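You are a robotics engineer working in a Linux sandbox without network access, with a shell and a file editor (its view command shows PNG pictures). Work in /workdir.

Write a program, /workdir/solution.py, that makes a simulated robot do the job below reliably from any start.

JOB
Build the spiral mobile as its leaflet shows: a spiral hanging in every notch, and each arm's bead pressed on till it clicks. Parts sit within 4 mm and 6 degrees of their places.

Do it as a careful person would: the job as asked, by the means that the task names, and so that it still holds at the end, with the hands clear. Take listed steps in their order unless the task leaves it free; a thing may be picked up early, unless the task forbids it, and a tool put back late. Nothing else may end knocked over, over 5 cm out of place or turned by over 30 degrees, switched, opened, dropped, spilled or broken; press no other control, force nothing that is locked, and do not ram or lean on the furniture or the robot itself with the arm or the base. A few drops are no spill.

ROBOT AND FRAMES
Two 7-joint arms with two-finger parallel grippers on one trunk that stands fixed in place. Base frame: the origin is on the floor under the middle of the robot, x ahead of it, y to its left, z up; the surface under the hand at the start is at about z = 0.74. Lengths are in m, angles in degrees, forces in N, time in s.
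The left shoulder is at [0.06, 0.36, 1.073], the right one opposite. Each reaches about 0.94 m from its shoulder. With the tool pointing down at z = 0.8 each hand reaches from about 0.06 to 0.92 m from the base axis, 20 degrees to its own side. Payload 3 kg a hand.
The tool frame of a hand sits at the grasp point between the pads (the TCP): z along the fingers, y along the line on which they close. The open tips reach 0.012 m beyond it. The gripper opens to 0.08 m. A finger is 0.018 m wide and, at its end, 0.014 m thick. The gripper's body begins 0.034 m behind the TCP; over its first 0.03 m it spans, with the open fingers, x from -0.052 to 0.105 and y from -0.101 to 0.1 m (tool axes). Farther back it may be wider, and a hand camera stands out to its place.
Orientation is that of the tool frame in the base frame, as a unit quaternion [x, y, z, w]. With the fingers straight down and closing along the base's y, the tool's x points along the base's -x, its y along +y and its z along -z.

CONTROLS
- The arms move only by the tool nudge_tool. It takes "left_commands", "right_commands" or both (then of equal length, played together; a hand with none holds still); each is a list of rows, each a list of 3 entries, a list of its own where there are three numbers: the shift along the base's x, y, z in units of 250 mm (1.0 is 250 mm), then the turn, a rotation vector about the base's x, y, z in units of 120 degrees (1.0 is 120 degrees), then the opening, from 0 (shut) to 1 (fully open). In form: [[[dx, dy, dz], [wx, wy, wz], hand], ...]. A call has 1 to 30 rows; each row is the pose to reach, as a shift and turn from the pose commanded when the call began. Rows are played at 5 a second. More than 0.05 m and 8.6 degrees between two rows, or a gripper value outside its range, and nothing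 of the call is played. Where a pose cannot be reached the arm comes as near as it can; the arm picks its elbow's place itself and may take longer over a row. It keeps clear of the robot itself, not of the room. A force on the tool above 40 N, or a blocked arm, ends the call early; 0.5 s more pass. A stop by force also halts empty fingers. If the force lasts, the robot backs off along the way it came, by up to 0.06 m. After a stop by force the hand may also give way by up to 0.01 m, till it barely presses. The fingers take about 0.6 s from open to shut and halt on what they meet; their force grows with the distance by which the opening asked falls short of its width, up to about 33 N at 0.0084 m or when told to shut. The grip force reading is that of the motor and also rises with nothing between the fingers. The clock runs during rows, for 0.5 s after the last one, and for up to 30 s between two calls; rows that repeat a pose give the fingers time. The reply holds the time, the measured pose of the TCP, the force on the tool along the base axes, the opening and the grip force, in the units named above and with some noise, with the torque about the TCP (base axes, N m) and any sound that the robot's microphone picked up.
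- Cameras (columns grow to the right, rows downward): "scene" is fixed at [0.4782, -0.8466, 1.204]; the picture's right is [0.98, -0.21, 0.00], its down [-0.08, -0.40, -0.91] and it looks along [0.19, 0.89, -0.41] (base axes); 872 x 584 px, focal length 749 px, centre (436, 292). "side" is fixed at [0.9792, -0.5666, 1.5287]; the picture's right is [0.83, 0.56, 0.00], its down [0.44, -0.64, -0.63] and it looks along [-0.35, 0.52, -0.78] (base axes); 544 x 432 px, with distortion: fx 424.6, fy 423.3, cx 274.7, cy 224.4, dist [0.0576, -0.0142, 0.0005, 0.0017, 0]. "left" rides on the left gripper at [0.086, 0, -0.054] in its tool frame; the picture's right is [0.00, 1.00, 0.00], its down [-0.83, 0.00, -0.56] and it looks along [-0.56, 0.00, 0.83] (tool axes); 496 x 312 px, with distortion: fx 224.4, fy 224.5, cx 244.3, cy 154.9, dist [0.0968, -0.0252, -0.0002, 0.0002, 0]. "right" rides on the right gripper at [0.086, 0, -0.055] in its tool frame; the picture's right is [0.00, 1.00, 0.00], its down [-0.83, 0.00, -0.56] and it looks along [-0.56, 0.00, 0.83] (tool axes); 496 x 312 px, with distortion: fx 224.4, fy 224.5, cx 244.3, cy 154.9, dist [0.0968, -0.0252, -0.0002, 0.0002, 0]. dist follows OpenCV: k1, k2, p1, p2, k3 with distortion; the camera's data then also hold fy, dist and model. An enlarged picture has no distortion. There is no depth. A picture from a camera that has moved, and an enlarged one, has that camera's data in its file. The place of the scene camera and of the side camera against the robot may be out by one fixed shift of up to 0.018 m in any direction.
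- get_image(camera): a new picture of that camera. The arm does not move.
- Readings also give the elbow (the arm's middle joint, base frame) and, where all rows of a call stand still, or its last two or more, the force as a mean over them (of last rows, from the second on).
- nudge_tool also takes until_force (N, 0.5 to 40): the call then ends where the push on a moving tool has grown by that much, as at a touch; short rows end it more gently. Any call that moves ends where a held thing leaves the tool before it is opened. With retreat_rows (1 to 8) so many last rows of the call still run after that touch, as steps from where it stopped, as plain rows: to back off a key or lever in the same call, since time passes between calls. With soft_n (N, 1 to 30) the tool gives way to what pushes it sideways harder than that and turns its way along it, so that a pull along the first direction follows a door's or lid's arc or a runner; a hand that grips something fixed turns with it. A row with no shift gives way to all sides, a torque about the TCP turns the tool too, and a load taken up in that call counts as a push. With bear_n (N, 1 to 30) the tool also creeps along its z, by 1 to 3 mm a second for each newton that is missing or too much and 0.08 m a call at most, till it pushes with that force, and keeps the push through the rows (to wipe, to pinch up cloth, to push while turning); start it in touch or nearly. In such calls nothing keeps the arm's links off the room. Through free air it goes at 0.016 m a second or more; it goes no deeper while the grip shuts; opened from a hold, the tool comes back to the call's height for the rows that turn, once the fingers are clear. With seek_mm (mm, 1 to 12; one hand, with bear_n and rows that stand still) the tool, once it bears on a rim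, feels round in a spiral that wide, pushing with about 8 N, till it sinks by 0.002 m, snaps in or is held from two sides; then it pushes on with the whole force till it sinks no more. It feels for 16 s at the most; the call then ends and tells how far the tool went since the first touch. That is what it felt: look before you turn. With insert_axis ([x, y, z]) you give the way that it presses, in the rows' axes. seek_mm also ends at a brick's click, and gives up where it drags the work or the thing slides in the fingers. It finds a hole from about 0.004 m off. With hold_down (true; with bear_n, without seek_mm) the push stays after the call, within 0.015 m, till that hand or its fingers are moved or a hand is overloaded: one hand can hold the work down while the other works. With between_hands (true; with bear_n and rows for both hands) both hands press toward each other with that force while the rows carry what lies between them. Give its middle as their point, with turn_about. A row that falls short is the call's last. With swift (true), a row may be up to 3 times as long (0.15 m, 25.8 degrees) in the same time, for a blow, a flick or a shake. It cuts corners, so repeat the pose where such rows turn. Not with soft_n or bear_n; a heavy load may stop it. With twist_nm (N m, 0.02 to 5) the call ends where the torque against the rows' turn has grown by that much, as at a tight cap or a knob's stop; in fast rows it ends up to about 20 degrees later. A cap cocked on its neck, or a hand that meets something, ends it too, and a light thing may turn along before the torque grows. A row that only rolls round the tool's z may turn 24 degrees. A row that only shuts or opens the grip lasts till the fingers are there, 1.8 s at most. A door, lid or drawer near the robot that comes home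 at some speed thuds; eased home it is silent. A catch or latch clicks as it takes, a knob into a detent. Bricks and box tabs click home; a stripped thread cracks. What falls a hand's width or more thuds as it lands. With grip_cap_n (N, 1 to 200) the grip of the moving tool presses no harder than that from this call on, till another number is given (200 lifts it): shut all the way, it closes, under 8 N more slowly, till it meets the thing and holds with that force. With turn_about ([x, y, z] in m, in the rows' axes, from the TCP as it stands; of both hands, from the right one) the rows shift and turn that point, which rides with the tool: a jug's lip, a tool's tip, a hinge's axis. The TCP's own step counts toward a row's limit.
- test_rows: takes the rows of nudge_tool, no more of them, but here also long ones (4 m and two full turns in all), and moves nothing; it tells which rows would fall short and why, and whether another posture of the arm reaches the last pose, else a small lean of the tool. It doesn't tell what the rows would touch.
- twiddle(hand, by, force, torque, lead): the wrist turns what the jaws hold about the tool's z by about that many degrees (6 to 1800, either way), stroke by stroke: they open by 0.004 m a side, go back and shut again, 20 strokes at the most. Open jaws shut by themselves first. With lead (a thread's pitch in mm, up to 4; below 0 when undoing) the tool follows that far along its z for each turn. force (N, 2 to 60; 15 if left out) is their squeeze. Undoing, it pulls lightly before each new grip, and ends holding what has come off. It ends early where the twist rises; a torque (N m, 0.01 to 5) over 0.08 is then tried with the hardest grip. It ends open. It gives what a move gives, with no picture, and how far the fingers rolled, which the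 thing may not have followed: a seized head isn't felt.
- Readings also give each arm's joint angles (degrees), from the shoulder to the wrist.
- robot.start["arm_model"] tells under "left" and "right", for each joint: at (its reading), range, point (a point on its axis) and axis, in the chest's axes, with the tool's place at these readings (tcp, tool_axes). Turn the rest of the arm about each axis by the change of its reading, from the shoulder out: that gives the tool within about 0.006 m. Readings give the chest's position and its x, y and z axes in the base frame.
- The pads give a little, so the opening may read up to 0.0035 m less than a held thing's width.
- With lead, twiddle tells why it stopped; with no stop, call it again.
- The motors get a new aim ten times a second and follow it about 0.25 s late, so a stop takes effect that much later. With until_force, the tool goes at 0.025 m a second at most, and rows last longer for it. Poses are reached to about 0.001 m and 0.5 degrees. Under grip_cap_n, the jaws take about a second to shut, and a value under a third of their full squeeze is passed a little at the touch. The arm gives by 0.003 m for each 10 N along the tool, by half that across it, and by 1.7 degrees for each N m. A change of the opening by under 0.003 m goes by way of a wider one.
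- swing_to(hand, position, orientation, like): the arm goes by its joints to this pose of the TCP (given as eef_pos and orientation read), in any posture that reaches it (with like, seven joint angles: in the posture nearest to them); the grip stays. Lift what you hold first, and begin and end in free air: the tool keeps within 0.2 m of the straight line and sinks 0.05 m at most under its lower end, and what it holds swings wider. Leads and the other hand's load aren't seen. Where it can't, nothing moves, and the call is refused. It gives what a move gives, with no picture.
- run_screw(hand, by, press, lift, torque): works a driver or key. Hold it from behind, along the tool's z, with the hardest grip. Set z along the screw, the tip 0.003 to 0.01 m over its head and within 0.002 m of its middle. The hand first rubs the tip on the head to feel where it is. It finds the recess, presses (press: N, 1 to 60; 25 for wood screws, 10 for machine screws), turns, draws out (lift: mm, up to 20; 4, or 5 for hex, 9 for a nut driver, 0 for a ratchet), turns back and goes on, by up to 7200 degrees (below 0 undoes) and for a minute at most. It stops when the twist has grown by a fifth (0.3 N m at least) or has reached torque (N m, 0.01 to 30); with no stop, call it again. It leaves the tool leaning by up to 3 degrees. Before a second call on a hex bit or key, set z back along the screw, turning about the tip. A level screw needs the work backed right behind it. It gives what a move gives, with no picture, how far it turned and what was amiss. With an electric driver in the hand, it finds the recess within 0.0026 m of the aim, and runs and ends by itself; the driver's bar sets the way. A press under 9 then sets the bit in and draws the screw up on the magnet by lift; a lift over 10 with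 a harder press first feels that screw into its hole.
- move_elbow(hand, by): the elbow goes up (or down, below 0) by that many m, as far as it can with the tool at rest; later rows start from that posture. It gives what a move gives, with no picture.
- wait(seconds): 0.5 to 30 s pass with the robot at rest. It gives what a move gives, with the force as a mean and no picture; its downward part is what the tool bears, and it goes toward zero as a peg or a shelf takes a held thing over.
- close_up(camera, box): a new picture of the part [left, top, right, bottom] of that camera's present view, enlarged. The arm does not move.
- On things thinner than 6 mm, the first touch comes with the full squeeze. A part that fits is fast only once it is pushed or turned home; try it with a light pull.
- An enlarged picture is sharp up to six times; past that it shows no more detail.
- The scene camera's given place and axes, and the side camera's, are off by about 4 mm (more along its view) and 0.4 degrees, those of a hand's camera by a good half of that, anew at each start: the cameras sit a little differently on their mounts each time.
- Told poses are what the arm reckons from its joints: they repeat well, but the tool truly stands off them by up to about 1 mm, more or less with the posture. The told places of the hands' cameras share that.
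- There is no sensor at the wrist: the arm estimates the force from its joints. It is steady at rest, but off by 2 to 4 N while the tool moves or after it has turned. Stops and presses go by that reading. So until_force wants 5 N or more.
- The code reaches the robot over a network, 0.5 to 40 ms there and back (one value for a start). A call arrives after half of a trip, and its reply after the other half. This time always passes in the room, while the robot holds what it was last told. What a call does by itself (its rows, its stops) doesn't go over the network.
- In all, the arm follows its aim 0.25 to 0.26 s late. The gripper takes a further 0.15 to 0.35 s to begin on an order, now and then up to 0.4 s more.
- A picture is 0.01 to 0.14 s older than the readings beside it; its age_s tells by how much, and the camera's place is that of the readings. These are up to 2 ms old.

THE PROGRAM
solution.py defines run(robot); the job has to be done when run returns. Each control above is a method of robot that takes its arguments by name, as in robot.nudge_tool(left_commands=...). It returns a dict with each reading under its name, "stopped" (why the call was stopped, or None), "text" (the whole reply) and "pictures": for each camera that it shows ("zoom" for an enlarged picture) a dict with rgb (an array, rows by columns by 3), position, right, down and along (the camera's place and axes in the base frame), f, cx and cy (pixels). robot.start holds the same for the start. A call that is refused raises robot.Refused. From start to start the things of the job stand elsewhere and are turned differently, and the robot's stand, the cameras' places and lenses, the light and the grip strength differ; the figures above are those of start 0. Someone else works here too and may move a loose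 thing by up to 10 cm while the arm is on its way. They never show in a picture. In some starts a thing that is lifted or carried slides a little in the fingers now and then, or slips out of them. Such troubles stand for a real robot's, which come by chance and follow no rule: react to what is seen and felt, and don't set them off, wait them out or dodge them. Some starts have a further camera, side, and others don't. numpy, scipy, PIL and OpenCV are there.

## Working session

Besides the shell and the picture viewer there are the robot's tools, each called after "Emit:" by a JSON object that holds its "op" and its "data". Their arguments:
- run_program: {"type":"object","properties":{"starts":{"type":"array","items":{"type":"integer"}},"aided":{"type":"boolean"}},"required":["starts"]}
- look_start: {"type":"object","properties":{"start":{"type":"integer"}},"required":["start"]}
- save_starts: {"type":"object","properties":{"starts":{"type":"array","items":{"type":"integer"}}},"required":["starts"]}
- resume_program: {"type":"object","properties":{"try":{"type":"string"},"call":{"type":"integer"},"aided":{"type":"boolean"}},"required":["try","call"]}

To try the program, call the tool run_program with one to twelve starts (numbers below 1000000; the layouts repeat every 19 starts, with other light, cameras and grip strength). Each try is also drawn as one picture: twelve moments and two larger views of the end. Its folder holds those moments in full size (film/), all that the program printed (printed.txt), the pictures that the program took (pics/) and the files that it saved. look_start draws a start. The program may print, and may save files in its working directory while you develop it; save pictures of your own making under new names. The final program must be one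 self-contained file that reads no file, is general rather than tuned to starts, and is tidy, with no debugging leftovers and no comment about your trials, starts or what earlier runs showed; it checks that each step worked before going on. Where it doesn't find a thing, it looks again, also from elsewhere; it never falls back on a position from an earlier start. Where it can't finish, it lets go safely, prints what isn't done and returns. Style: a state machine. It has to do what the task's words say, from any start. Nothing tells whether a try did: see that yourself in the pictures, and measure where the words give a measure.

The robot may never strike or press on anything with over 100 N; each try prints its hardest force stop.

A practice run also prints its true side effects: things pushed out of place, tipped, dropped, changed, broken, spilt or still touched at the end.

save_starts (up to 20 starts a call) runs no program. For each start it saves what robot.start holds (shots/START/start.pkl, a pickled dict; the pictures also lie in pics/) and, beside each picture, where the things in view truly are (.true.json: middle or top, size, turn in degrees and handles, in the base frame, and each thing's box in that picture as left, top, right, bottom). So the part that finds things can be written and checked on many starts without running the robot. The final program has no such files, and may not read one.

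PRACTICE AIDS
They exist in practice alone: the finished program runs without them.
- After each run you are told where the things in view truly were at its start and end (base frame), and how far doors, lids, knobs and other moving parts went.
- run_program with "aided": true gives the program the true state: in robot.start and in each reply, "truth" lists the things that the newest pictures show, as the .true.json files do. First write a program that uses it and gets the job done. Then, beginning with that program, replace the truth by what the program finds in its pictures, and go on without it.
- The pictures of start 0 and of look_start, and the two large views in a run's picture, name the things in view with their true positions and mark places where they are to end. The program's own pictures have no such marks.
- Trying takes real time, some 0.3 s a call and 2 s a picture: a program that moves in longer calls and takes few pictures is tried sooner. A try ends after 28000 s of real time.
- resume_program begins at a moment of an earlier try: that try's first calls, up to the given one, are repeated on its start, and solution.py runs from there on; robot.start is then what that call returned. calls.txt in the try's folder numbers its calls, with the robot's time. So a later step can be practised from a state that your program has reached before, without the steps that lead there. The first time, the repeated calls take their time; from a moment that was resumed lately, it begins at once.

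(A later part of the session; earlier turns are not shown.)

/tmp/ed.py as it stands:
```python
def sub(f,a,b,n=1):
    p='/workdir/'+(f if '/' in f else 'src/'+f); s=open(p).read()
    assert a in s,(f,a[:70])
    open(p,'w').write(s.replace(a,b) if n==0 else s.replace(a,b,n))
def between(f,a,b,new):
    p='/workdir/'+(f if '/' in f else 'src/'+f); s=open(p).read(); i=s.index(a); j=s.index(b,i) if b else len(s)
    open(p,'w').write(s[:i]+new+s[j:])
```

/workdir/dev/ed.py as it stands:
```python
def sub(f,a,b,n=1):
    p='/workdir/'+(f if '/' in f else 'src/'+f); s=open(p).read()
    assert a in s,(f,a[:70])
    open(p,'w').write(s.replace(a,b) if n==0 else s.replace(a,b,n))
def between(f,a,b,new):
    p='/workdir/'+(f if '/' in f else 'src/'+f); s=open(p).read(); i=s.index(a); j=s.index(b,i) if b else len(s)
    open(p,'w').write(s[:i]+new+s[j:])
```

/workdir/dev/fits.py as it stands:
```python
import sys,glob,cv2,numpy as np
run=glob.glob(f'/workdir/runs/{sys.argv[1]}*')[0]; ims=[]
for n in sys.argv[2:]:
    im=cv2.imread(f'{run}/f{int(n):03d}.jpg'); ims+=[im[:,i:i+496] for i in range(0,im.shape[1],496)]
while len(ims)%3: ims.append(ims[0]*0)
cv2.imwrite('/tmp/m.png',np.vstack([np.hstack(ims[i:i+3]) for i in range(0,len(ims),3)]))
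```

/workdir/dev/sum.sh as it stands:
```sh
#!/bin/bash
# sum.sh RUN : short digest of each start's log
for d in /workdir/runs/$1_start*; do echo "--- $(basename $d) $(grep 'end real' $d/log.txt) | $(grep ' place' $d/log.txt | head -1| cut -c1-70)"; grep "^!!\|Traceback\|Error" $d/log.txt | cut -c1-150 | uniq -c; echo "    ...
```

```bash
cd /workdir; dev/sum.sh 021 | cut -c1-170 | grep -v "^ *[0-9]* !!"; L=runs/021_start7/log.txt; grep -n -B7 -A3 "trouble in" $L | cut -c1-330 | sed 's/Stopped in//' | head -60
```

```text
--- 021_start0 end real 425 calls 71 cpu 334 |    place [ 0.74 -0.11  0.77] foot [ 0.8207 -0.0292  0.77  ] 2.61652286
    rings:  relays: 6 seeks: 0
--- 021_start3 end real 998 calls 1106 cpu 42 |    place [ 0.6  -0.08  0.77] foot [0.6305 0.0225 0.77  ] 4.80772577917
    rings: 0.5 0.8 0.2 0.2 0.2 0.1 0.2 -0.1  relays: 2 seeks: 1
--- 021_start6 end real 1117 calls 1146 cpu 40 |    place [0.64 0.06 0.77] foot [0.6033 0.135  0.77  ] -4.7307963474841
    rings: 0.6 0.1 0.5 0.6 -0.7 0.5 0.2 -0.4  relays: 4 seeks: 1
--- 021_start7 end real 305 calls 404 cpu 22 |    place [ 0.6  -0.06  0.77] foot [0.7295 0.0392 0.77  ] -0.0220354565
    rings:  relays: 1 seeks: 0
78-[67] t=80 nudge l step<go<travel<travel p=[0.4591, 0.4705, 1.1003] F=[1.9, -1.2, -2.6] o=0.0359 q=[-13, -19, -1, 132, -3, 76, -13]  
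79-[68] t=83 swing r swing<travel<travel<look_down_on p=[0.6876, -0.3176, 1.0065] F=[1.0, -0.9, 0.9] o=0.0801 q=[-2, 12, 8, 116, -28, 42, -76]  
80-[69] t=85 swing r swing<travel<travel<look_down_on p=[0.696, 0.0195, 0.867] F=[2.0, -0.7, 0.7] o=0.0801 q=[10, 43, 18, 100, -56, 7, -137]  
81-   fit 2 view_socket<set_post sup=1.00 p=[0.7294 0.0397 0.77  ] yaw=-0.2 d=[-0.2  0.4  0. ] r=[ 0.   0.  -0.2] | true foot err=[ 1.4 -0.3 -0. ] yaw=90.0 tilt=0
82-== take ['right', 'post', True] real=49
83-[71] t=87 swing r swing<travel<travel<close_in p=[0.6692, -0.0594, 0.8654] F=[2.7, -0.5, -0.4] o=0.0801 q=[43, 34, -20, 113, -53, 7, -99]  
84-   fit 3 close_in<take<fetch<set_post sup=0.54 p=[ 0.6691 -0.0591  0.749 ] yaw=0.0 d=[0.  0.1 0.1] r=[-0.1  0.   0. ] | true post err=[ 1.1 -0.1  0. ] yaw=-92.0 tilt=90
85:   trouble in take the post isn't where it was seen
86:   trouble in set_post the post isn't where it was seen
87-!! Trouble with the post in the foot: the post isn't where it was seen.
88-== set_post [None] real=52
89-[74] t=90 swing r swing<travel<travel<look_down_on p=[0.6964, 0.0195, 0.867] F=[1.8, -0.6, 1.1] o=0.0801 q=[11, 43, 17, 100, -53, 7, -140]  
--
181-[167] t=210 nudge r step<go<take<fetch p=[0.7615, -0.1304, 0.8233] F=[-0.4, 0.7, -0.3] o=0.0182 q=[16, 46, 2, 93, 1, 27, -8]  
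182-[168] t=211 nudge r step<go<take<fetch p=[0.761, -0.1306, 0.8218] F=[-0.2, 0.3, -0.5] o=0.0182 q=[16, 46, 2, 93, 1, 26, -8]  
183-[169] t=212 nudge r step<go<take<fetch p=[0.7602, -0.1306, 0.822] F=[-0.2, 0.4, -1.2] o=0.0182 q=[16, 46, 2, 93, 1, 26, -8]  
184-[170] t=213 nudge r step<go<take<fetch p=[0.7672, -0.1294, 0.8198] F=[-0.1, 0.4, -0.1] o=0.0182 q=[17, 47, 1, 92, 3, 25, -10] stopped in row 2 (right hand): the arm was blocked (forearm on something outside); the com ['the right forearm leant on something, up to 45 N', 'hardest press of base, trunk or arm so far: 44 N']
185-[171] t=214 nudge r step<go<leaving<take p=[0.7623, -0.1301, 0.8164] F=[0.4, 0.6, 0.3] o=0.0182 q=[17, 47, 1, 92, 3, 26, -10]  ['the right forearm leant on something, up to 24 N', 'hardest press of base, trunk or arm so far: 44 N']
186-[172] t=215 nudge r step<go<leaving<take p=[0.763, -0.1309, 0.8163] F=[0.2, 0.6, 0.2] o=0.0182 q=[17, 47, 1, 92, 3, 26, -10]  ['the right forearm leant on something, up to 38 N', 'hardest press of base, trunk or arm so far: 44 N']
187-[173] t=216 nudge r step<go<leaving<take p=[0.7642, -0.1306, 0.818] F=[0.4, 0.0, -0.8] o=0.0182 q=[17, 47, 1, 92, 3, 26, -10] stopped in row 2 (right hand): the arm was blocked (forearm on something outside); the com ['the right forearm leant on something, up to 44 N', 'hardest press of base, trunk or arm so far: 44 N']
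188:   trouble in take the right hand was stopped on its way
189:   trouble in fit_arm the right hand was stopped on its way
190-!! Trouble with the arms in the hub: the right hand was stopped on its way.
191-== fit_arm [0] real=134
192-== take ['right', 'arm', True] real=134
--
222-   fit 14 fit_hub<watch_hub<fit_arm sup=0.74 p=[ 0.5986 -0.0574  0.9264] yaw=-88.7 d=[-2.3 -2.4 -0.1] r=[ 1.  -1.6  0.3] | true hub err=[-2.4  1.6  0.4] yaw=1.0 tilt=0
223-[206] t=252 nudge r step<fit_arm p=[0.6023, -0.1502, 0.9346] F=[0.0, -2.6, 0.9] o=0.0066 q=[20, 15, 1, 120, 2, 44, -71]  ['hardest press of base, trunk or arm so far: 44 N']
224-   fit 15 fit_hub<watch_hub<fit_arm sup=0.82 p=[ 0.5971 -0.0509  0.9264] yaw=-89.6 d=[-8.9 -3.8 -0.2] r=[-0.2 -3.1 -0.6] | true hub err=[-2.9  2.1  0.4] yaw=1.0 tilt=2
225-[208] t=254 nudge r step<fit_arm p=[0.6028, -0.1389, 0.9342] F=[-0.3, -3.1, 0.7] o=0.0066 q=[21, 16, 1, 119, 1, 44, -70]  ['hardest press of base, trunk or arm so far: 44 N']
226-   fit 16 fit_hub<watch_hub<fit_arm sup=0.66 p=[ 0.5983 -0.0472  0.9265] yaw=-89.5 d=[-6.  -1.2 -0.1] r=[ 0.1 -3.  -0.5] | true hub err=[-2.7  1.8  0.5] yaw=1.0 tilt=4
227-[210] t=258 nudge r step<go<fit_arm p=[0.6025, -0.1811, 0.9338] F=[0.7, 1.1, 0.7] o=0.0066 q=[18, 14, 0, 122, 1, 43, -73]  ['hardest press of base, trunk or arm so far: 44 N']
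228-[211] t=259 nudge r step<go<fit_arm p=[0.6032, -0.1827, 0.9338] F=[-0.2, 1.2, 0.5] o=0.0066 q=[18, 14, 0, 123, 1, 43, -74]  ['hardest press of base, trunk or arm so far: 44 N']
229:   trouble in fit_arm the arm doesn't go into the hub
230-!! Trouble with the arms in the hub: the arm doesn't go into the hub.
231-== let_go [] real=163
232-== put_back ['right'] real=163
--
341-   fit 30 close_in<take<fetch<fit_arm sup=0.99 p=[ 0.7153 -0.1517  0.76  ] yaw=25.1 d=[0.2 0.1 0. ] r=[ 0.  0. -0.] | true arm err=[ 0.1 -0.  -0. ] yaw=-65.0 tilt=90
342-[320] t=397 nudge r grip<take<fetch<fit_arm p=[0.7608, -0.1305, 0.873] F=[-0.6, -1.4, -0.9] o=0.024 q=[18, 40, 0, 94, 3, 31, -10]  ['hardest press of base, trunk or arm so far: 44 N']
343-[321] t=398 nudge r step<go<take<fetch p=[0.7608, -0.1306, 0.8224] F=[0.3, -1.8, -1.1] o=0.024 q=[17, 46, 1, 93, 3, 27, -10]  ['hardest press of base, trunk or arm so far: 44 N']
344-[322] t=400 nudge r step<go<take<fetch p=[0.7677, -0.1292, 0.8193] F=[0.6, 0.8, 0.3] o=0.024 q=[17, 47, 1, 92, 3, 25, -10] stopped in row 2 (right hand): the arm was blocked (forearm on something outside); the com ['the right forearm leant on something, up to 45 N', 'hardest press of base, trunk or arm so far: 44 N']
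345-[323] t=400 nudge r step<go<leaving<take p=[0.7623, -0.1308, 0.8161] F=[0.2, 1.3, 1.5] o=0.024 q=[17, 47, 1, 92, 3, 26, -10]  ['the right forearm leant on something, up to 20 N', 'hardest press of base, trunk or arm so far: 44 N']
346-[324] t=401 nudge r step<go<leaving<take p=[0.7627, -0.1291, 0.8165] F=[0.4, 0.3, 0.7] o=0.024 q=[17, 47, 1, 92, 3, 26, -10]  ['the right forearm leant on something, up to 32 N', 'hardest press of base, trunk or arm so far: 44 N']
347-[325] t=402 nudge r step<go<leaving<take p=[0.764, -0.1294, 0.8183] F=[0.6, 0.9, 1.0] o=0.024 q=[17, 47, 1, 92, 3, 25, -10] stopped in row 2 (right hand): the arm was blocked (forearm on something outside); the com ['the right forearm leant on something, up to 44 N', 'hardest press of base, trunk or arm so far: 44 N']
348:   trouble in take the right hand was stopped on its way
349:   trouble in fit_arm the right hand was stopped on its way
350-!! Trouble with the arms in the hub: the right hand was stopped on its way.
351-== fit_arm [3] real=249
352-== take ['right', 'arm', True] real=249
--
358-[332] t=413 nudge r grip<take<fetch<fit_arm p=[0.761, -0.1301, 0.8724] F=[0.4, 0.6, 0.9] o=0.0238 q=[17, 40, 1, 94, 2, 31, -10]  ['hardest press of base, trunk or arm so far: 44 N']
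359-[333] t=414 nudge r step<go<take<fetch p=[0.7616, -0.1309, 0.8232] F=[-0.7, -0.1, 1.7] o=0.0238 q=[17, 46, 1, 93, 2, 26, -9]  ['hardest press of base, trunk or arm so far: 44 N']
360-[334] t=415 nudge r step<go<take<fetch p=[0.7606, -0.1307, 0.8222] F=[-0.7, -0.1, 1.7] o=0.0238 q=[17, 46, 2, 93, 2, 26, -10]  ['hardest press of base, trunk or arm so far: 44 N']
361-[335] t=416 nudge r step<go<take<fetch p=[0.7669, -0.1287, 0.8194] F=[-0.1, -0.2, -0.2] o=0.0238 q=[17, 47, 2, 92, 2, 25, -10] stopped in row 2 (right hand): the arm was blocked (forearm on something outside); the com ['the right forearm leant on something, up to 46 N', 'hardest press of base, trunk or arm so far: 45 N']
362-[336] t=417 nudge r step<go<leaving<take p=[0.7626, -0.1307, 0.8177] F=[1.5, 0.9, -1.2] o=0.0238 q=[17, 47, 1, 93, 2, 25, -9]  ['the right forearm leant on something, up to 27 N', 'hardest press of base, trunk or arm so far: 45 N']
363-[337] t=418 nudge r step<go<leaving<take p=[0.7625, -0.1304, 0.8162] F=[0.3, 0.7, 0.2] o=0.0238 q=[17, 47, 1, 92, 2, 26, -10]  ['the right forearm leant on something, up to 39 N', 'hardest press of base, trunk or arm so far: 45 N']
364-[338] t=419 nudge r step<go<leaving<take p=[0.7638, -0.1297, 0.8177] F=[0.5, 0.1, -0.6] o=0.0238 q=[17, 47, 2, 92, 2, 26, -10] stopped in row 2 (right hand): the arm was blocked (forearm on something outside); the com ['the right forearm leant on something, up to 44 N', 'hardest press of base, trunk or arm so far: 45 N']
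365:   trouble in take the right hand was stopped on its way
366:   trouble in fit_arm the right hand was stopped on its way
```

```bash
cd /workdir && ls && wc -l src/*.py && cat src/a_head.py
```

```text
__pycache__
dev
pics
runs
shots
solution.py
src
start0
  113 src/a_head.py
  205 src/b_fit.py
   92 src/c_shapes.py
  220 src/d_find.py
  332 src/e_plan.py
  195 src/f_hand.py
   92 src/g_world.py
  299 src/h_work.py
  387 src/i_steps.py
 1935 total
"""Builds the spiral mobile.

The foot is used as a turntable: the right hand turns it by the hub, so that every arm is worked on
while it points at the robot. All places come from the hand cameras, which are first calibrated on
the robot's own finger pads.
"""
from collections import Counter, namedtuple
from contextlib import contextmanager
from enum import Enum
from itertools import product

import cv2
import numpy as np
from scipy import ndimage
from scipy.spatial.transform import Rotation

X, Y, Z = np.eye(3)
HANDS = ("left", "right")
SIDE = {"left": 1, "right": -1}
OTHER = {"left": "right", "right": "left"}

TABLE = 0.74

# Sizes of the parts (m).
FOOT_R, FOOT_H = 0.07, 0.03
SOCKET, SOCKET_DEPTH = 0.0184, 0.024
POST = np.array([0.018, 0.018, 0.178])
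HUB = np.array([0.056, 0.056, 0.044])
HUB_DEPTH, BORE_UP, BORE_R, BORE_DEPTH = 0.020, 0.008, 0.0048, 0.018
ARM_LEN, ARM_R, ARM_LIES, RACK_PITCH = 0.121, 0.004, 0.020, 0.036
PIN_LEN, PIN_R, NOTCH_R, NOTCH_W = 0.009, 0.002, 0.003, 0.008
NOTCH = {"outer": 0.030, "inner": 0.071}
RING_R, RING_TUBE = 0.01475, 0.00272
COIL_R, COIL_FROM, COIL_TO = 0.014, 0.030, 0.130
BEAD_R, BEAD_LIES = 0.010, 0.007

# The leaflet's outer spirals and beads, counter-clockwise from above.
COLOURS = ("green", "blue", "yellow", "purple")


# ---------------------------------------------------------------- geometry

def unit(v):
    v = np.asarray(v, float)
    return v / (np.linalg.norm(v, axis=-1, keepdims=True) + 1e-12)


def norm(v):
    return float(np.linalg.norm(v))


def turn(vector):
    """Rotation matrix of a rotation vector in degrees."""
    return cv2.Rodrigues(np.radians(np.asarray(vector, float)))[0]


def turn_of(R):
    return np.degrees(Rotation.from_matrix(R).as_rotvec())


def heading(azimuth):
    return np.array([np.cos(np.radians(azimuth)), np.sin(np.radians(azimuth)), 0.0])


def azimuth_of(v):
    return float(np.degrees(np.arctan2(v[1], v[0])))


def wrap(angle, period=360):
    return (angle + period / 2) % period - period / 2


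def lean(azimuth, tilt=0.0, camera_ahead=False):
    """Tool axes with the fingers swung by tilt from straight down toward azimuth."""
    down = np.diag([1.0, -1, -1]) if camera_ahead else np.diag([-1.0, 1, -1])
    return turn(Z * azimuth) @ turn(-Y * tilt) @ down


class Pose:
    """A place and axes; a * b chains them, a(points) carries points out of a's frame."""

    def __init__(self, p=(0, 0, 0), R=None):
        self.p = np.array(p, float)
        self.R = np.eye(3) if R is None else np.array(R, float)

    def __mul__(self, other):
        return Pose(self(other.p), self.R @ other.R)

    def __call__(self, points):
        return np.asarray(points, float) @ self.R.T + self.p

    def inverse(self):
        return Pose(-self.R.T @ self.p, self.R.T)

    def shifted(self, shift):
        return Pose(self.p + shift, self.R)

    def stepped(self, x):
        """Moved by x[:3] and turned by x[3:6] degrees, both in its own axes."""
        return Pose(self(x[:3]), self.R @ turn(x[3:6]))

    def toward(self, other, share):
        return Pose(self.p + (other.p - self.p) * share, turn(turn_of(other.R @ self.R.T) * share) @ self.R)

    @property
    def yaw(self):
        return azimuth_of(self.R[:, 0])


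def flat(p, yaw=0.0):
    return Pose(p, turn(Z * yaw))
```

```bash
cd /workdir && cat src/e_plan.py
```

```text
# ---------------------------------------------------------------- reach and clearance

class Chain:
    """The joints of one arm, from the robot's own model."""

    def __init__(self, model, chest):
        self.at, self.limits = np.array(model["at"]), np.array(model["range"])
        self.points, self.axes = chest(model["point"]), unit(model["axis"]) @ chest.R.T
        self.tool = chest * Pose(model["tcp"], np.array(model["tool_axes"]).T)
        self.shoulder = self.points[0]

    def forward(self, q):
        """The tool's pose, and a point and the axis of each joint."""
        R, p, points, axes = np.eye(3), np.zeros(3), np.empty((7, 3)), np.empty((7, 3))
        for k in range(7):
            points[k], axes[k] = R @ self.points[k] + p, R @ self.axes[k]
            R = R @ turn(self.axes[k] * (q[k] - self.at[k]))
            p = points[k] - R @ self.points[k]
        return Pose(p, R) * self.tool, points, axes

    def margin(self, q):
        """How many degrees a posture keeps from the joints' limits and from a stretched elbow."""
        return min(np.min(q - self.limits[:, 0]), np.min(self.limits[:, 1] - q), q[3] - 40)

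    def solve(self, goal, q, settle=0):
        """The posture near q that reaches the goal, or None. Settling steps ease it away from the limits."""
        middle, half = self.limits.mean(1), np.ptp(self.limits, axis=1) / 2
        for k in range(settle + 25):
            tool, points, axes = self.forward(q)
            error = np.r_[goal.p - tool.p, 0.3 * np.radians(turn_of(goal.R @ tool.R.T))]
            if k >= settle and norm(error) < 3e-4:
                return q if self.margin(q) > 6 else None
            J = np.vstack([np.cross(axes, tool.p - points).T, 0.3 * axes.T])
            inverse = J.T @ np.linalg.inv(J @ J.T + 2e-4 * np.eye(6))
            ease = -(k < settle) * (0.3 * ((q - middle) / half) ** 7 + 0.003 * np.eye(7)[2] * q[2])
            step = inverse @ error + ease - inverse @ (J @ ease)
            q = np.clip(q + np.degrees(step) * min(1, 0.35 / (np.abs(step).max() + 1e-9)), *self.limits.T)
        return None

    def posture(self, goal, *then):
        """A posture for the goal, elbow up, from which the further poses are reached too; or None."""
        flange = goal(-Z * 0.207) - self.shoulder
        if norm(flange) > 0.8:
            return None
        best, best_merit = None, -1e9
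        for twist, bend in ((0, 55), (-100, 70), (100, 70)):
            q = np.array([azimuth_of(flange) * self.axes[0, 2], 20, 0, 110, twist, bend, 0.0])
            tool, _, axes = self.forward(q)
            q[6] = np.clip(wrap(turn_of(goal.R @ tool.R.T) @ axes[6] + 45) - 45, *(self.limits[6] + [10, -10]))
            path = [self.solve(goal, q, 14)]
            for pose in then:
                path.append(None if path[-1] is None else self.solve(pose, path[-1]))
            if path[-1] is not None:
                merit = min(min(self.margin(q), 30, np.hypot(q[5], 0.3 * q[4])) for q in path) - abs(path[0][2]) / 10
                if merit > best_merit:
                    best, best_merit = path[0], merit
            if best_merit > 12 or (twist == 0 and goal.R[2, 2] < -0.95):
                break
        return best


def block(xs, ys, zs, pitch=0.0):
    low, high = np.sort([xs, ys, zs], axis=1).T
    return (low + high) / 2, (high - low) / 2, turn(Y * pitch)


HAND_BLOCKS = [block((-0.023, 0.023), (-0.101, 0.101), (-0.050, -0.034)),
               block((-0.031, 0.031), (-0.103, 0.103), (-0.105, -0.050)),
               block((-0.053, 0.0), (-0.04, 0.04), (-0.104, -0.062)),
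               block((0.083, 0.103), (-0.013, 0.013), (-0.078, -0.050), -45),
               block((0.027, 0.088), (-0.007, 0.007), (-0.0925, -0.0805), -26)]
WRIST = np.array([[0, 0, -0.135, 0.055], [0, 0, -0.185, 0.062], [0, 0, -0.235, 0.060]])


def finger_blocks(opening):
    steps = (((0.0, 0.0145), (-0.007, 0.012)), ((0.007, 0.021), (-0.021, -0.007)), ((0.007, 0.027), (-0.034, -0.021)))
    return [block((-0.0095, 0.0095), side * (opening / 2 + np.array(ys)), zs) for ys, zs in steps for side in (1, -1)]


def balls(points, radius):
    points = np.atleast_2d(points)
    return np.c_[points, np.full(len(points), radius)]


def carried(pose, body):
    return np.c_[pose(body[:, :3]), body[:, 3]]


def gap_between(a, b):
    if not len(a) or not len(b):
        return 1.0
    return float(np.min(np.linalg.norm(a[:, None, :3] - b[:, :3], axis=2) - a[:, 3:] - b[:, 3]))


def hand_gap(tool, opening, obstacles):
    """The least distance from a hand, with its camera and wrist, to the obstacles' balls and the table."""
    local = carried(tool.inverse(), obstacles)
    local = local[np.linalg.norm(local[:, :3] + Z * 0.1, axis=1) < 0.3]
    gap = gap_between(WRIST, local)
    for middle, half, R in HAND_BLOCKS:
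        gap = min(gap, tool(middle)[2] - np.abs(tool.R[2] @ R) @ half - TABLE)
    if len(local):
        for middle, half, R in HAND_BLOCKS + finger_blocks(opening):
            outside = np.maximum(np.abs((local[:, :3] - middle) @ R) - half, 0)
            gap = min(gap, np.min(np.linalg.norm(outside, axis=1) - local[:, 3]))
    return gap


def forearm_gap(joints, obstacles):
    forearm = balls(np.linspace(joints[4], joints[3], 6), 0.072)
    return min(gap_between(forearm, obstacles), joints[4, 2] - 0.072 - TABLE)


SIGNS = corners((-1, 0, 1), (-1, 0, 1), (-1, 0, 1))
BODIES = {
    "foot": np.vstack([balls(around(-Z * 0.008, r, n), 0.008) for r, n in ((0.063, 40), (0.04, 16))]
                      + [balls(around(-Z * 0.022, 0.063, 40), 0.008)]),
    "post": balls(np.linspace(-Z * 0.08, Z * 0.08, 17), 0.0115),
    "hub": np.vstack([balls(SIGNS * (HUB / 2 - 0.006), 0.007), balls(np.zeros(3), 0.022)]),
    "arm": balls(np.linspace(X * 0.003, X * 0.117, 20), 0.0045),
    "spiral": np.vstack([balls(np.linspace(-X * (COIL_FROM + 0.012), -X * (COIL_TO - 0.012), 9), COIL_R + 0.0005),
                         balls(around(np.zeros(3), RING_R, 10), 0.004)]),
    "bead": balls(np.zeros(3), BEAD_R),
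    "leaflet": balls(np.array([Y * y + CARD_UP * up + X * 0.008 for y in np.linspace(-0.2, 0.2, 21)
                               for up in np.linspace(0.005, CARD_HIGH - 0.01, 16)]), 0.011),
}


def body_of(things):
    return np.vstack([np.zeros((0, 4))] + [carried(thing.pose, BODIES[thing.kind]) for thing in things])


class Mobile:
    """What is built so far. Arm k sticks out of the hub's face at the hub's yaw + 90 k degrees."""

    def __init__(self, foot):
        self.foot, self.post, self.hub = foot, None, None
        self.arms, self.spirals, self.beads = set(), set(), set()

    def turned(self, yaw):
        """How it would stand, upright, with the hub at this yaw."""
        mobile = Mobile(flat(self.foot.p, yaw))
        mobile.post = mobile.seat_of_post()
        mobile.hub = mobile.seat_of_hub()
        mobile.arms, mobile.spirals, mobile.beads = self.arms, self.spirals, self.beads
        return mobile

    def stand(self, post):
        """Takes in where the post was seen; the foot is under it."""
        self.post, self.foot = post, flat([*post(Z * (SOCKET_DEPTH - POST[2]) / 2)[:2], self.foot.p[2]], post.yaw)

    def settle(self, hub):
        """Takes in where the hub was seen; the post leans to it."""
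        self.hub = hub
        self.post = Pose(self.seat_of_post().p + (hub.p - self.foot.p) * [0.5, 0.5, 0], hub.R)

    def seat_of_post(self):
        return self.foot * Pose(Z * (POST[2] / 2 - SOCKET_DEPTH))

    def seat_of_hub(self):
        return self.post * Pose(Z * (POST[2] / 2 - HUB_DEPTH + HUB[2] / 2))

    def seat_of_arm(self, k, droop=0.0):
        bottom = Pose(X * (HUB[0] / 2 - BORE_DEPTH) + Z * BORE_UP, turn(Y * droop))
        return self.hub * flat((0, 0, 0), 90 * k) * bottom * flat(X * ARM_LEN, 180)

    def arm(self, k):
        return self.seat_of_arm(k, 2.5)

    def parts(self):
        parts = [Thing(kind, pose) for kind, pose in (("foot", self.foot), ("post", self.post), ("hub", self.hub)) if pose]
        parts += [Thing("arm", self.arm(k)) for k in self.arms]
        parts += [Thing("spiral", hanging(self.arm(k), NOTCH[notch])) for k, notch in self.spirals]
        return parts + [Thing("bead", bead_seat(self.arm(k))) for k in self.beads]


def hanging(arm, along, drop=RING_R - RING_TUBE - NOTCH_R):
    """The pose of a spiral whose ring is around the arm, so far from its tip and so far under its axis."""
    inward = heading(arm.yaw)
    return Pose(arm(X * along) - Z * drop, np.c_[Z, np.cross(-inward, Z), -inward])


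def bead_seat(arm):
    return arm * Pose(X * (PIN_LEN - BEAD_LIES), np.c_[Z, Y, -X])


def lowest(R):
    """The height of the TCP at which the tips of a tool with these axes just clear the table."""
    return TABLE + 0.001 + np.abs(R[2]) @ [0.008, 0.02, 0.0125]


def grasps(thing, for_use):
    """Ways to take a lying part, best first, as (tool pose, openings): to build it in, or merely to move it."""
    pose, yaw, ways = thing.pose, thing.pose.yaw, []

    def add(point, azimuths, tilts, ahead, openings, cost=0.0, rise=0.0):
        for azimuth in azimuths:
            for tilt in tilts:
                R = lean(azimuth, tilt, ahead)
                effort = cost + abs(tilt - tilts[0]) / 10 + abs(wrap(azimuth)) / 150
                ways.append((effort, Pose([*point[:2], max(point[2] + rise, lowest(R))], R), openings))

    if thing.kind == "post":
        for along in (pose.R[:, 2], -pose.R[:, 2]):
            for shift in (0.0, -0.015, 0.015, -0.03):
                if for_use:
                    add(pose.p + along * shift, [azimuth_of(along)], (35, 28, 20), True, (0.04, 0.03), abs(shift) * 60)
                else:
                    add(pose.p + along * shift, [azimuth_of(along)], (0, 10, 18), False, (0.04, 0.03), abs(shift) * 60)
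    elif thing.kind == "hub":
        for ahead in (False, True):
            add(pose.p, yaw + np.arange(0, 360, 90), (0, 8, 15, 22), ahead, (0.078, 0.068), 1.0 * ahead, 0.009)
    elif thing.kind == "arm":
        tilts = (15, 8, 0, 20) if pose.p[2] > TABLE + ARM_LIES / 2 else (0,)
        add(pose(X * 0.0505), [yaw], tilts, False, (0.024, 0.018), rise=0.0025)
        if not for_use:
            add(pose(X * 0.0505), [yaw + 180], tilts, False, (0.024, 0.018), 1.0, 0.0025)
    elif thing.kind == "spiral":
        if for_use:
            add(pose(-X * 0.045), [yaw], (0, 5, 10), True, (0.046, 0.038))
        for back in () if for_use else (0.07, 0.09, 0.11):
            for ahead in (True, False):
                add(pose(-X * back), [yaw, yaw + 180], (0, 10, 20, 28), ahead, (0.046, 0.038), back * 20 + 0.5 * (not ahead))
    else:
        add(pose.p, np.arange(0, 360, 30), (0,), True, (0.04, 0.03))
        add(pose.p, np.arange(0, 360, 30), (0, 8, 15), False, (0.04, 0.03), 0.3)
        if not for_use:
            add(pose.p, np.arange(-60, 61, 30), (22, 30), True, (0.04, 0.03), 2.5)
    return [way[1:] for way in sorted(ways, key=lambda way: way[0])]


HOVER = 0.11
Grasp = namedtuple("Grasp", "tool opening posture gap")


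def check_grasp(chain, tool, openings, obstacles, least=0.002):
    """The grasp with its clearance, if the hand gets there straight from above; else None."""
    gaps = [hand_gap(tool, opening, obstacles) for opening in openings]
    opening = openings[0] if gaps[0] > min(0.005, max(gaps) - 0.001) else openings[-1]
    gap = gaps[openings.index(opening)]
    for height in np.arange(0.02, 0.22, 0.02):
        if gap < least:
            return None
        gap = min(gap, hand_gap(tool.shifted(Z * height), opening, obstacles))
    q = chain.posture(tool.shifted(Z * HOVER), tool)
    if q is None or gap < least:
        return None
    gap = min(gap, forearm_gap(chain.forward(chain.solve(tool, q))[1], obstacles))
    return Grasp(tool, opening, q, gap) if gap >= least else None


def best_grasp(chain, thing, for_use, obstacles, accept=lambda tool: True):
    """The first grasp with ample clearance, or else the clearest one."""
    best = None
    for tool, openings in grasps(thing, for_use):
        grasp = check_grasp(chain, tool, openings, obstacles, best.gap + 0.002 if best else 0.002)
        if grasp and accept(tool):
            best = grasp
            if best.gap > 0.006:
                break
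    return best


class Floor:
    """A map of where the table is bare, apart from the mobile's own parts."""
    CELL, LOW = 0.005, np.array([0.3, -0.7])

    def __init__(self):
        self.grid = corners(0.3 + self.CELL * np.arange(150), -0.7 + self.CELL * np.arange(280), (TABLE,))
        self.bare = np.zeros(len(self.grid), bool)
        self.distance = None

    def add(self, classes):
        seen = classes.view.shows(self.grid, 2) & (np.linalg.norm(self.grid - classes.view.pose.p, axis=1) < 0.6)
        at = np.rint(classes.view.project(self.grid[seen])).astype(int)
        self.bare[seen] |= (classes.grey & (classes.value > 0.4))[at[:, 1], at[:, 0]]

    def finish(self, things, foot, leaflet):
        bare = self.bare.copy()
        for x, y, z, radius in body_of([thing for thing in things if thing.pose.p[2] < TABLE + ARM_LIES - 0.002 or thing.kind == "hub"]):
            bare |= np.hypot(self.grid[:, 0] - x, self.grid[:, 1] - y) < radius + 0.008 + 0.6 * (z - TABLE)
        bare |= np.linalg.norm((self.grid - foot.p)[:, :2], axis=1) < FOOT_R
        if leaflet:
            local = leaflet.pose.inverse()(self.grid)
            bare &= (local[:, 0] < 0) | (np.abs(local[:, 1]) > CARD_HALF)
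        bare = ndimage.binary_closing(bare.reshape(150, 280), np.ones((2, 2)))
        self.distance = ndimage.distance_transform_edt(np.pad(bare, 1))[1:-1, 1:-1] * self.CELL

    def room(self, points):
        """The distance from these points to the table's edge or to the nearest foreign thing."""
        at = (np.asarray(points)[..., :2] - self.LOW) / self.CELL
        return ndimage.map_coordinates(self.distance, np.moveaxis(np.atleast_2d(at), -1, 0), order=1)


def off_path(points, a, b):
    """The level distances of points from the straight way between a and b."""
    points, a, way = np.atleast_2d(points)[:, :2], a[:2], (b - a)[:2]
    share = np.clip((points - a) @ way / (way @ way + 1e-9), 0, 1)
    return np.linalg.norm(points - a - np.outer(share, way), axis=1)


def in_the_way(thing, start, place, margin=0.0):
    """Whether a part lies where the foot is drawn along, or too near the mobile to be picked up later."""
    body = body_of([thing])
    if np.min(off_path(body, start, place) - body[:, 3]) < FOOT_R + 0.008 + margin:
        return True
    return norm((thing.middle - place)[:2]) < {"bead": 0.17, "hub": 0.125}.get(thing.kind, 0.0) + margin


def choose_place(chain, floor, things, foot, leaflet):
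    """Where the mobile is best built: in reach, over the table, and clear of the parts that are still to be picked."""
    best, best_cost = foot.p, np.inf
    others = [thing for thing in things if thing.kind != "post"]
    for place in corners(np.arange(0.60, 0.78, 0.01), np.arange(-0.22, 0.16, 0.01), (foot.p[2],)):
        if norm((place - chain.shoulder)[:2]) > 0.755:
            continue
        room = floor.room(np.linspace(foot.p, place, 12))
        if room.min() < min(FOOT_R + 0.005, room[0] - 0.003) or room[-1] < FOOT_R + 0.015:
            continue
        cost = 3 * norm(place - foot.p) + 2 * np.mean(floor.room(place - np.outer(np.arange(0.12, 0.19, 0.01), X)) < 0.01)
        if leaflet:
            cost += 100 * max(0, 0.13 + leaflet.pose.inverse()(place)[0])
        for thing in others:
            cost += in_the_way(thing, foot.p, place) * {"bead": 0.5, "hub": 0.7}.get(thing.kind, 20)
            if thing.kind in ("spiral", "arm"):
                grip, wanted = (thing.pose(-X * 0.045), 0.25) if thing.kind == "spiral" else (thing.pose(X * 0.05), 0.19)
                cost += (max(0, wanted - norm((grip - place)[:2])) / 0.04) ** 2
        if cost < best_cost:
            best, best_cost = place, cost
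    return best
```

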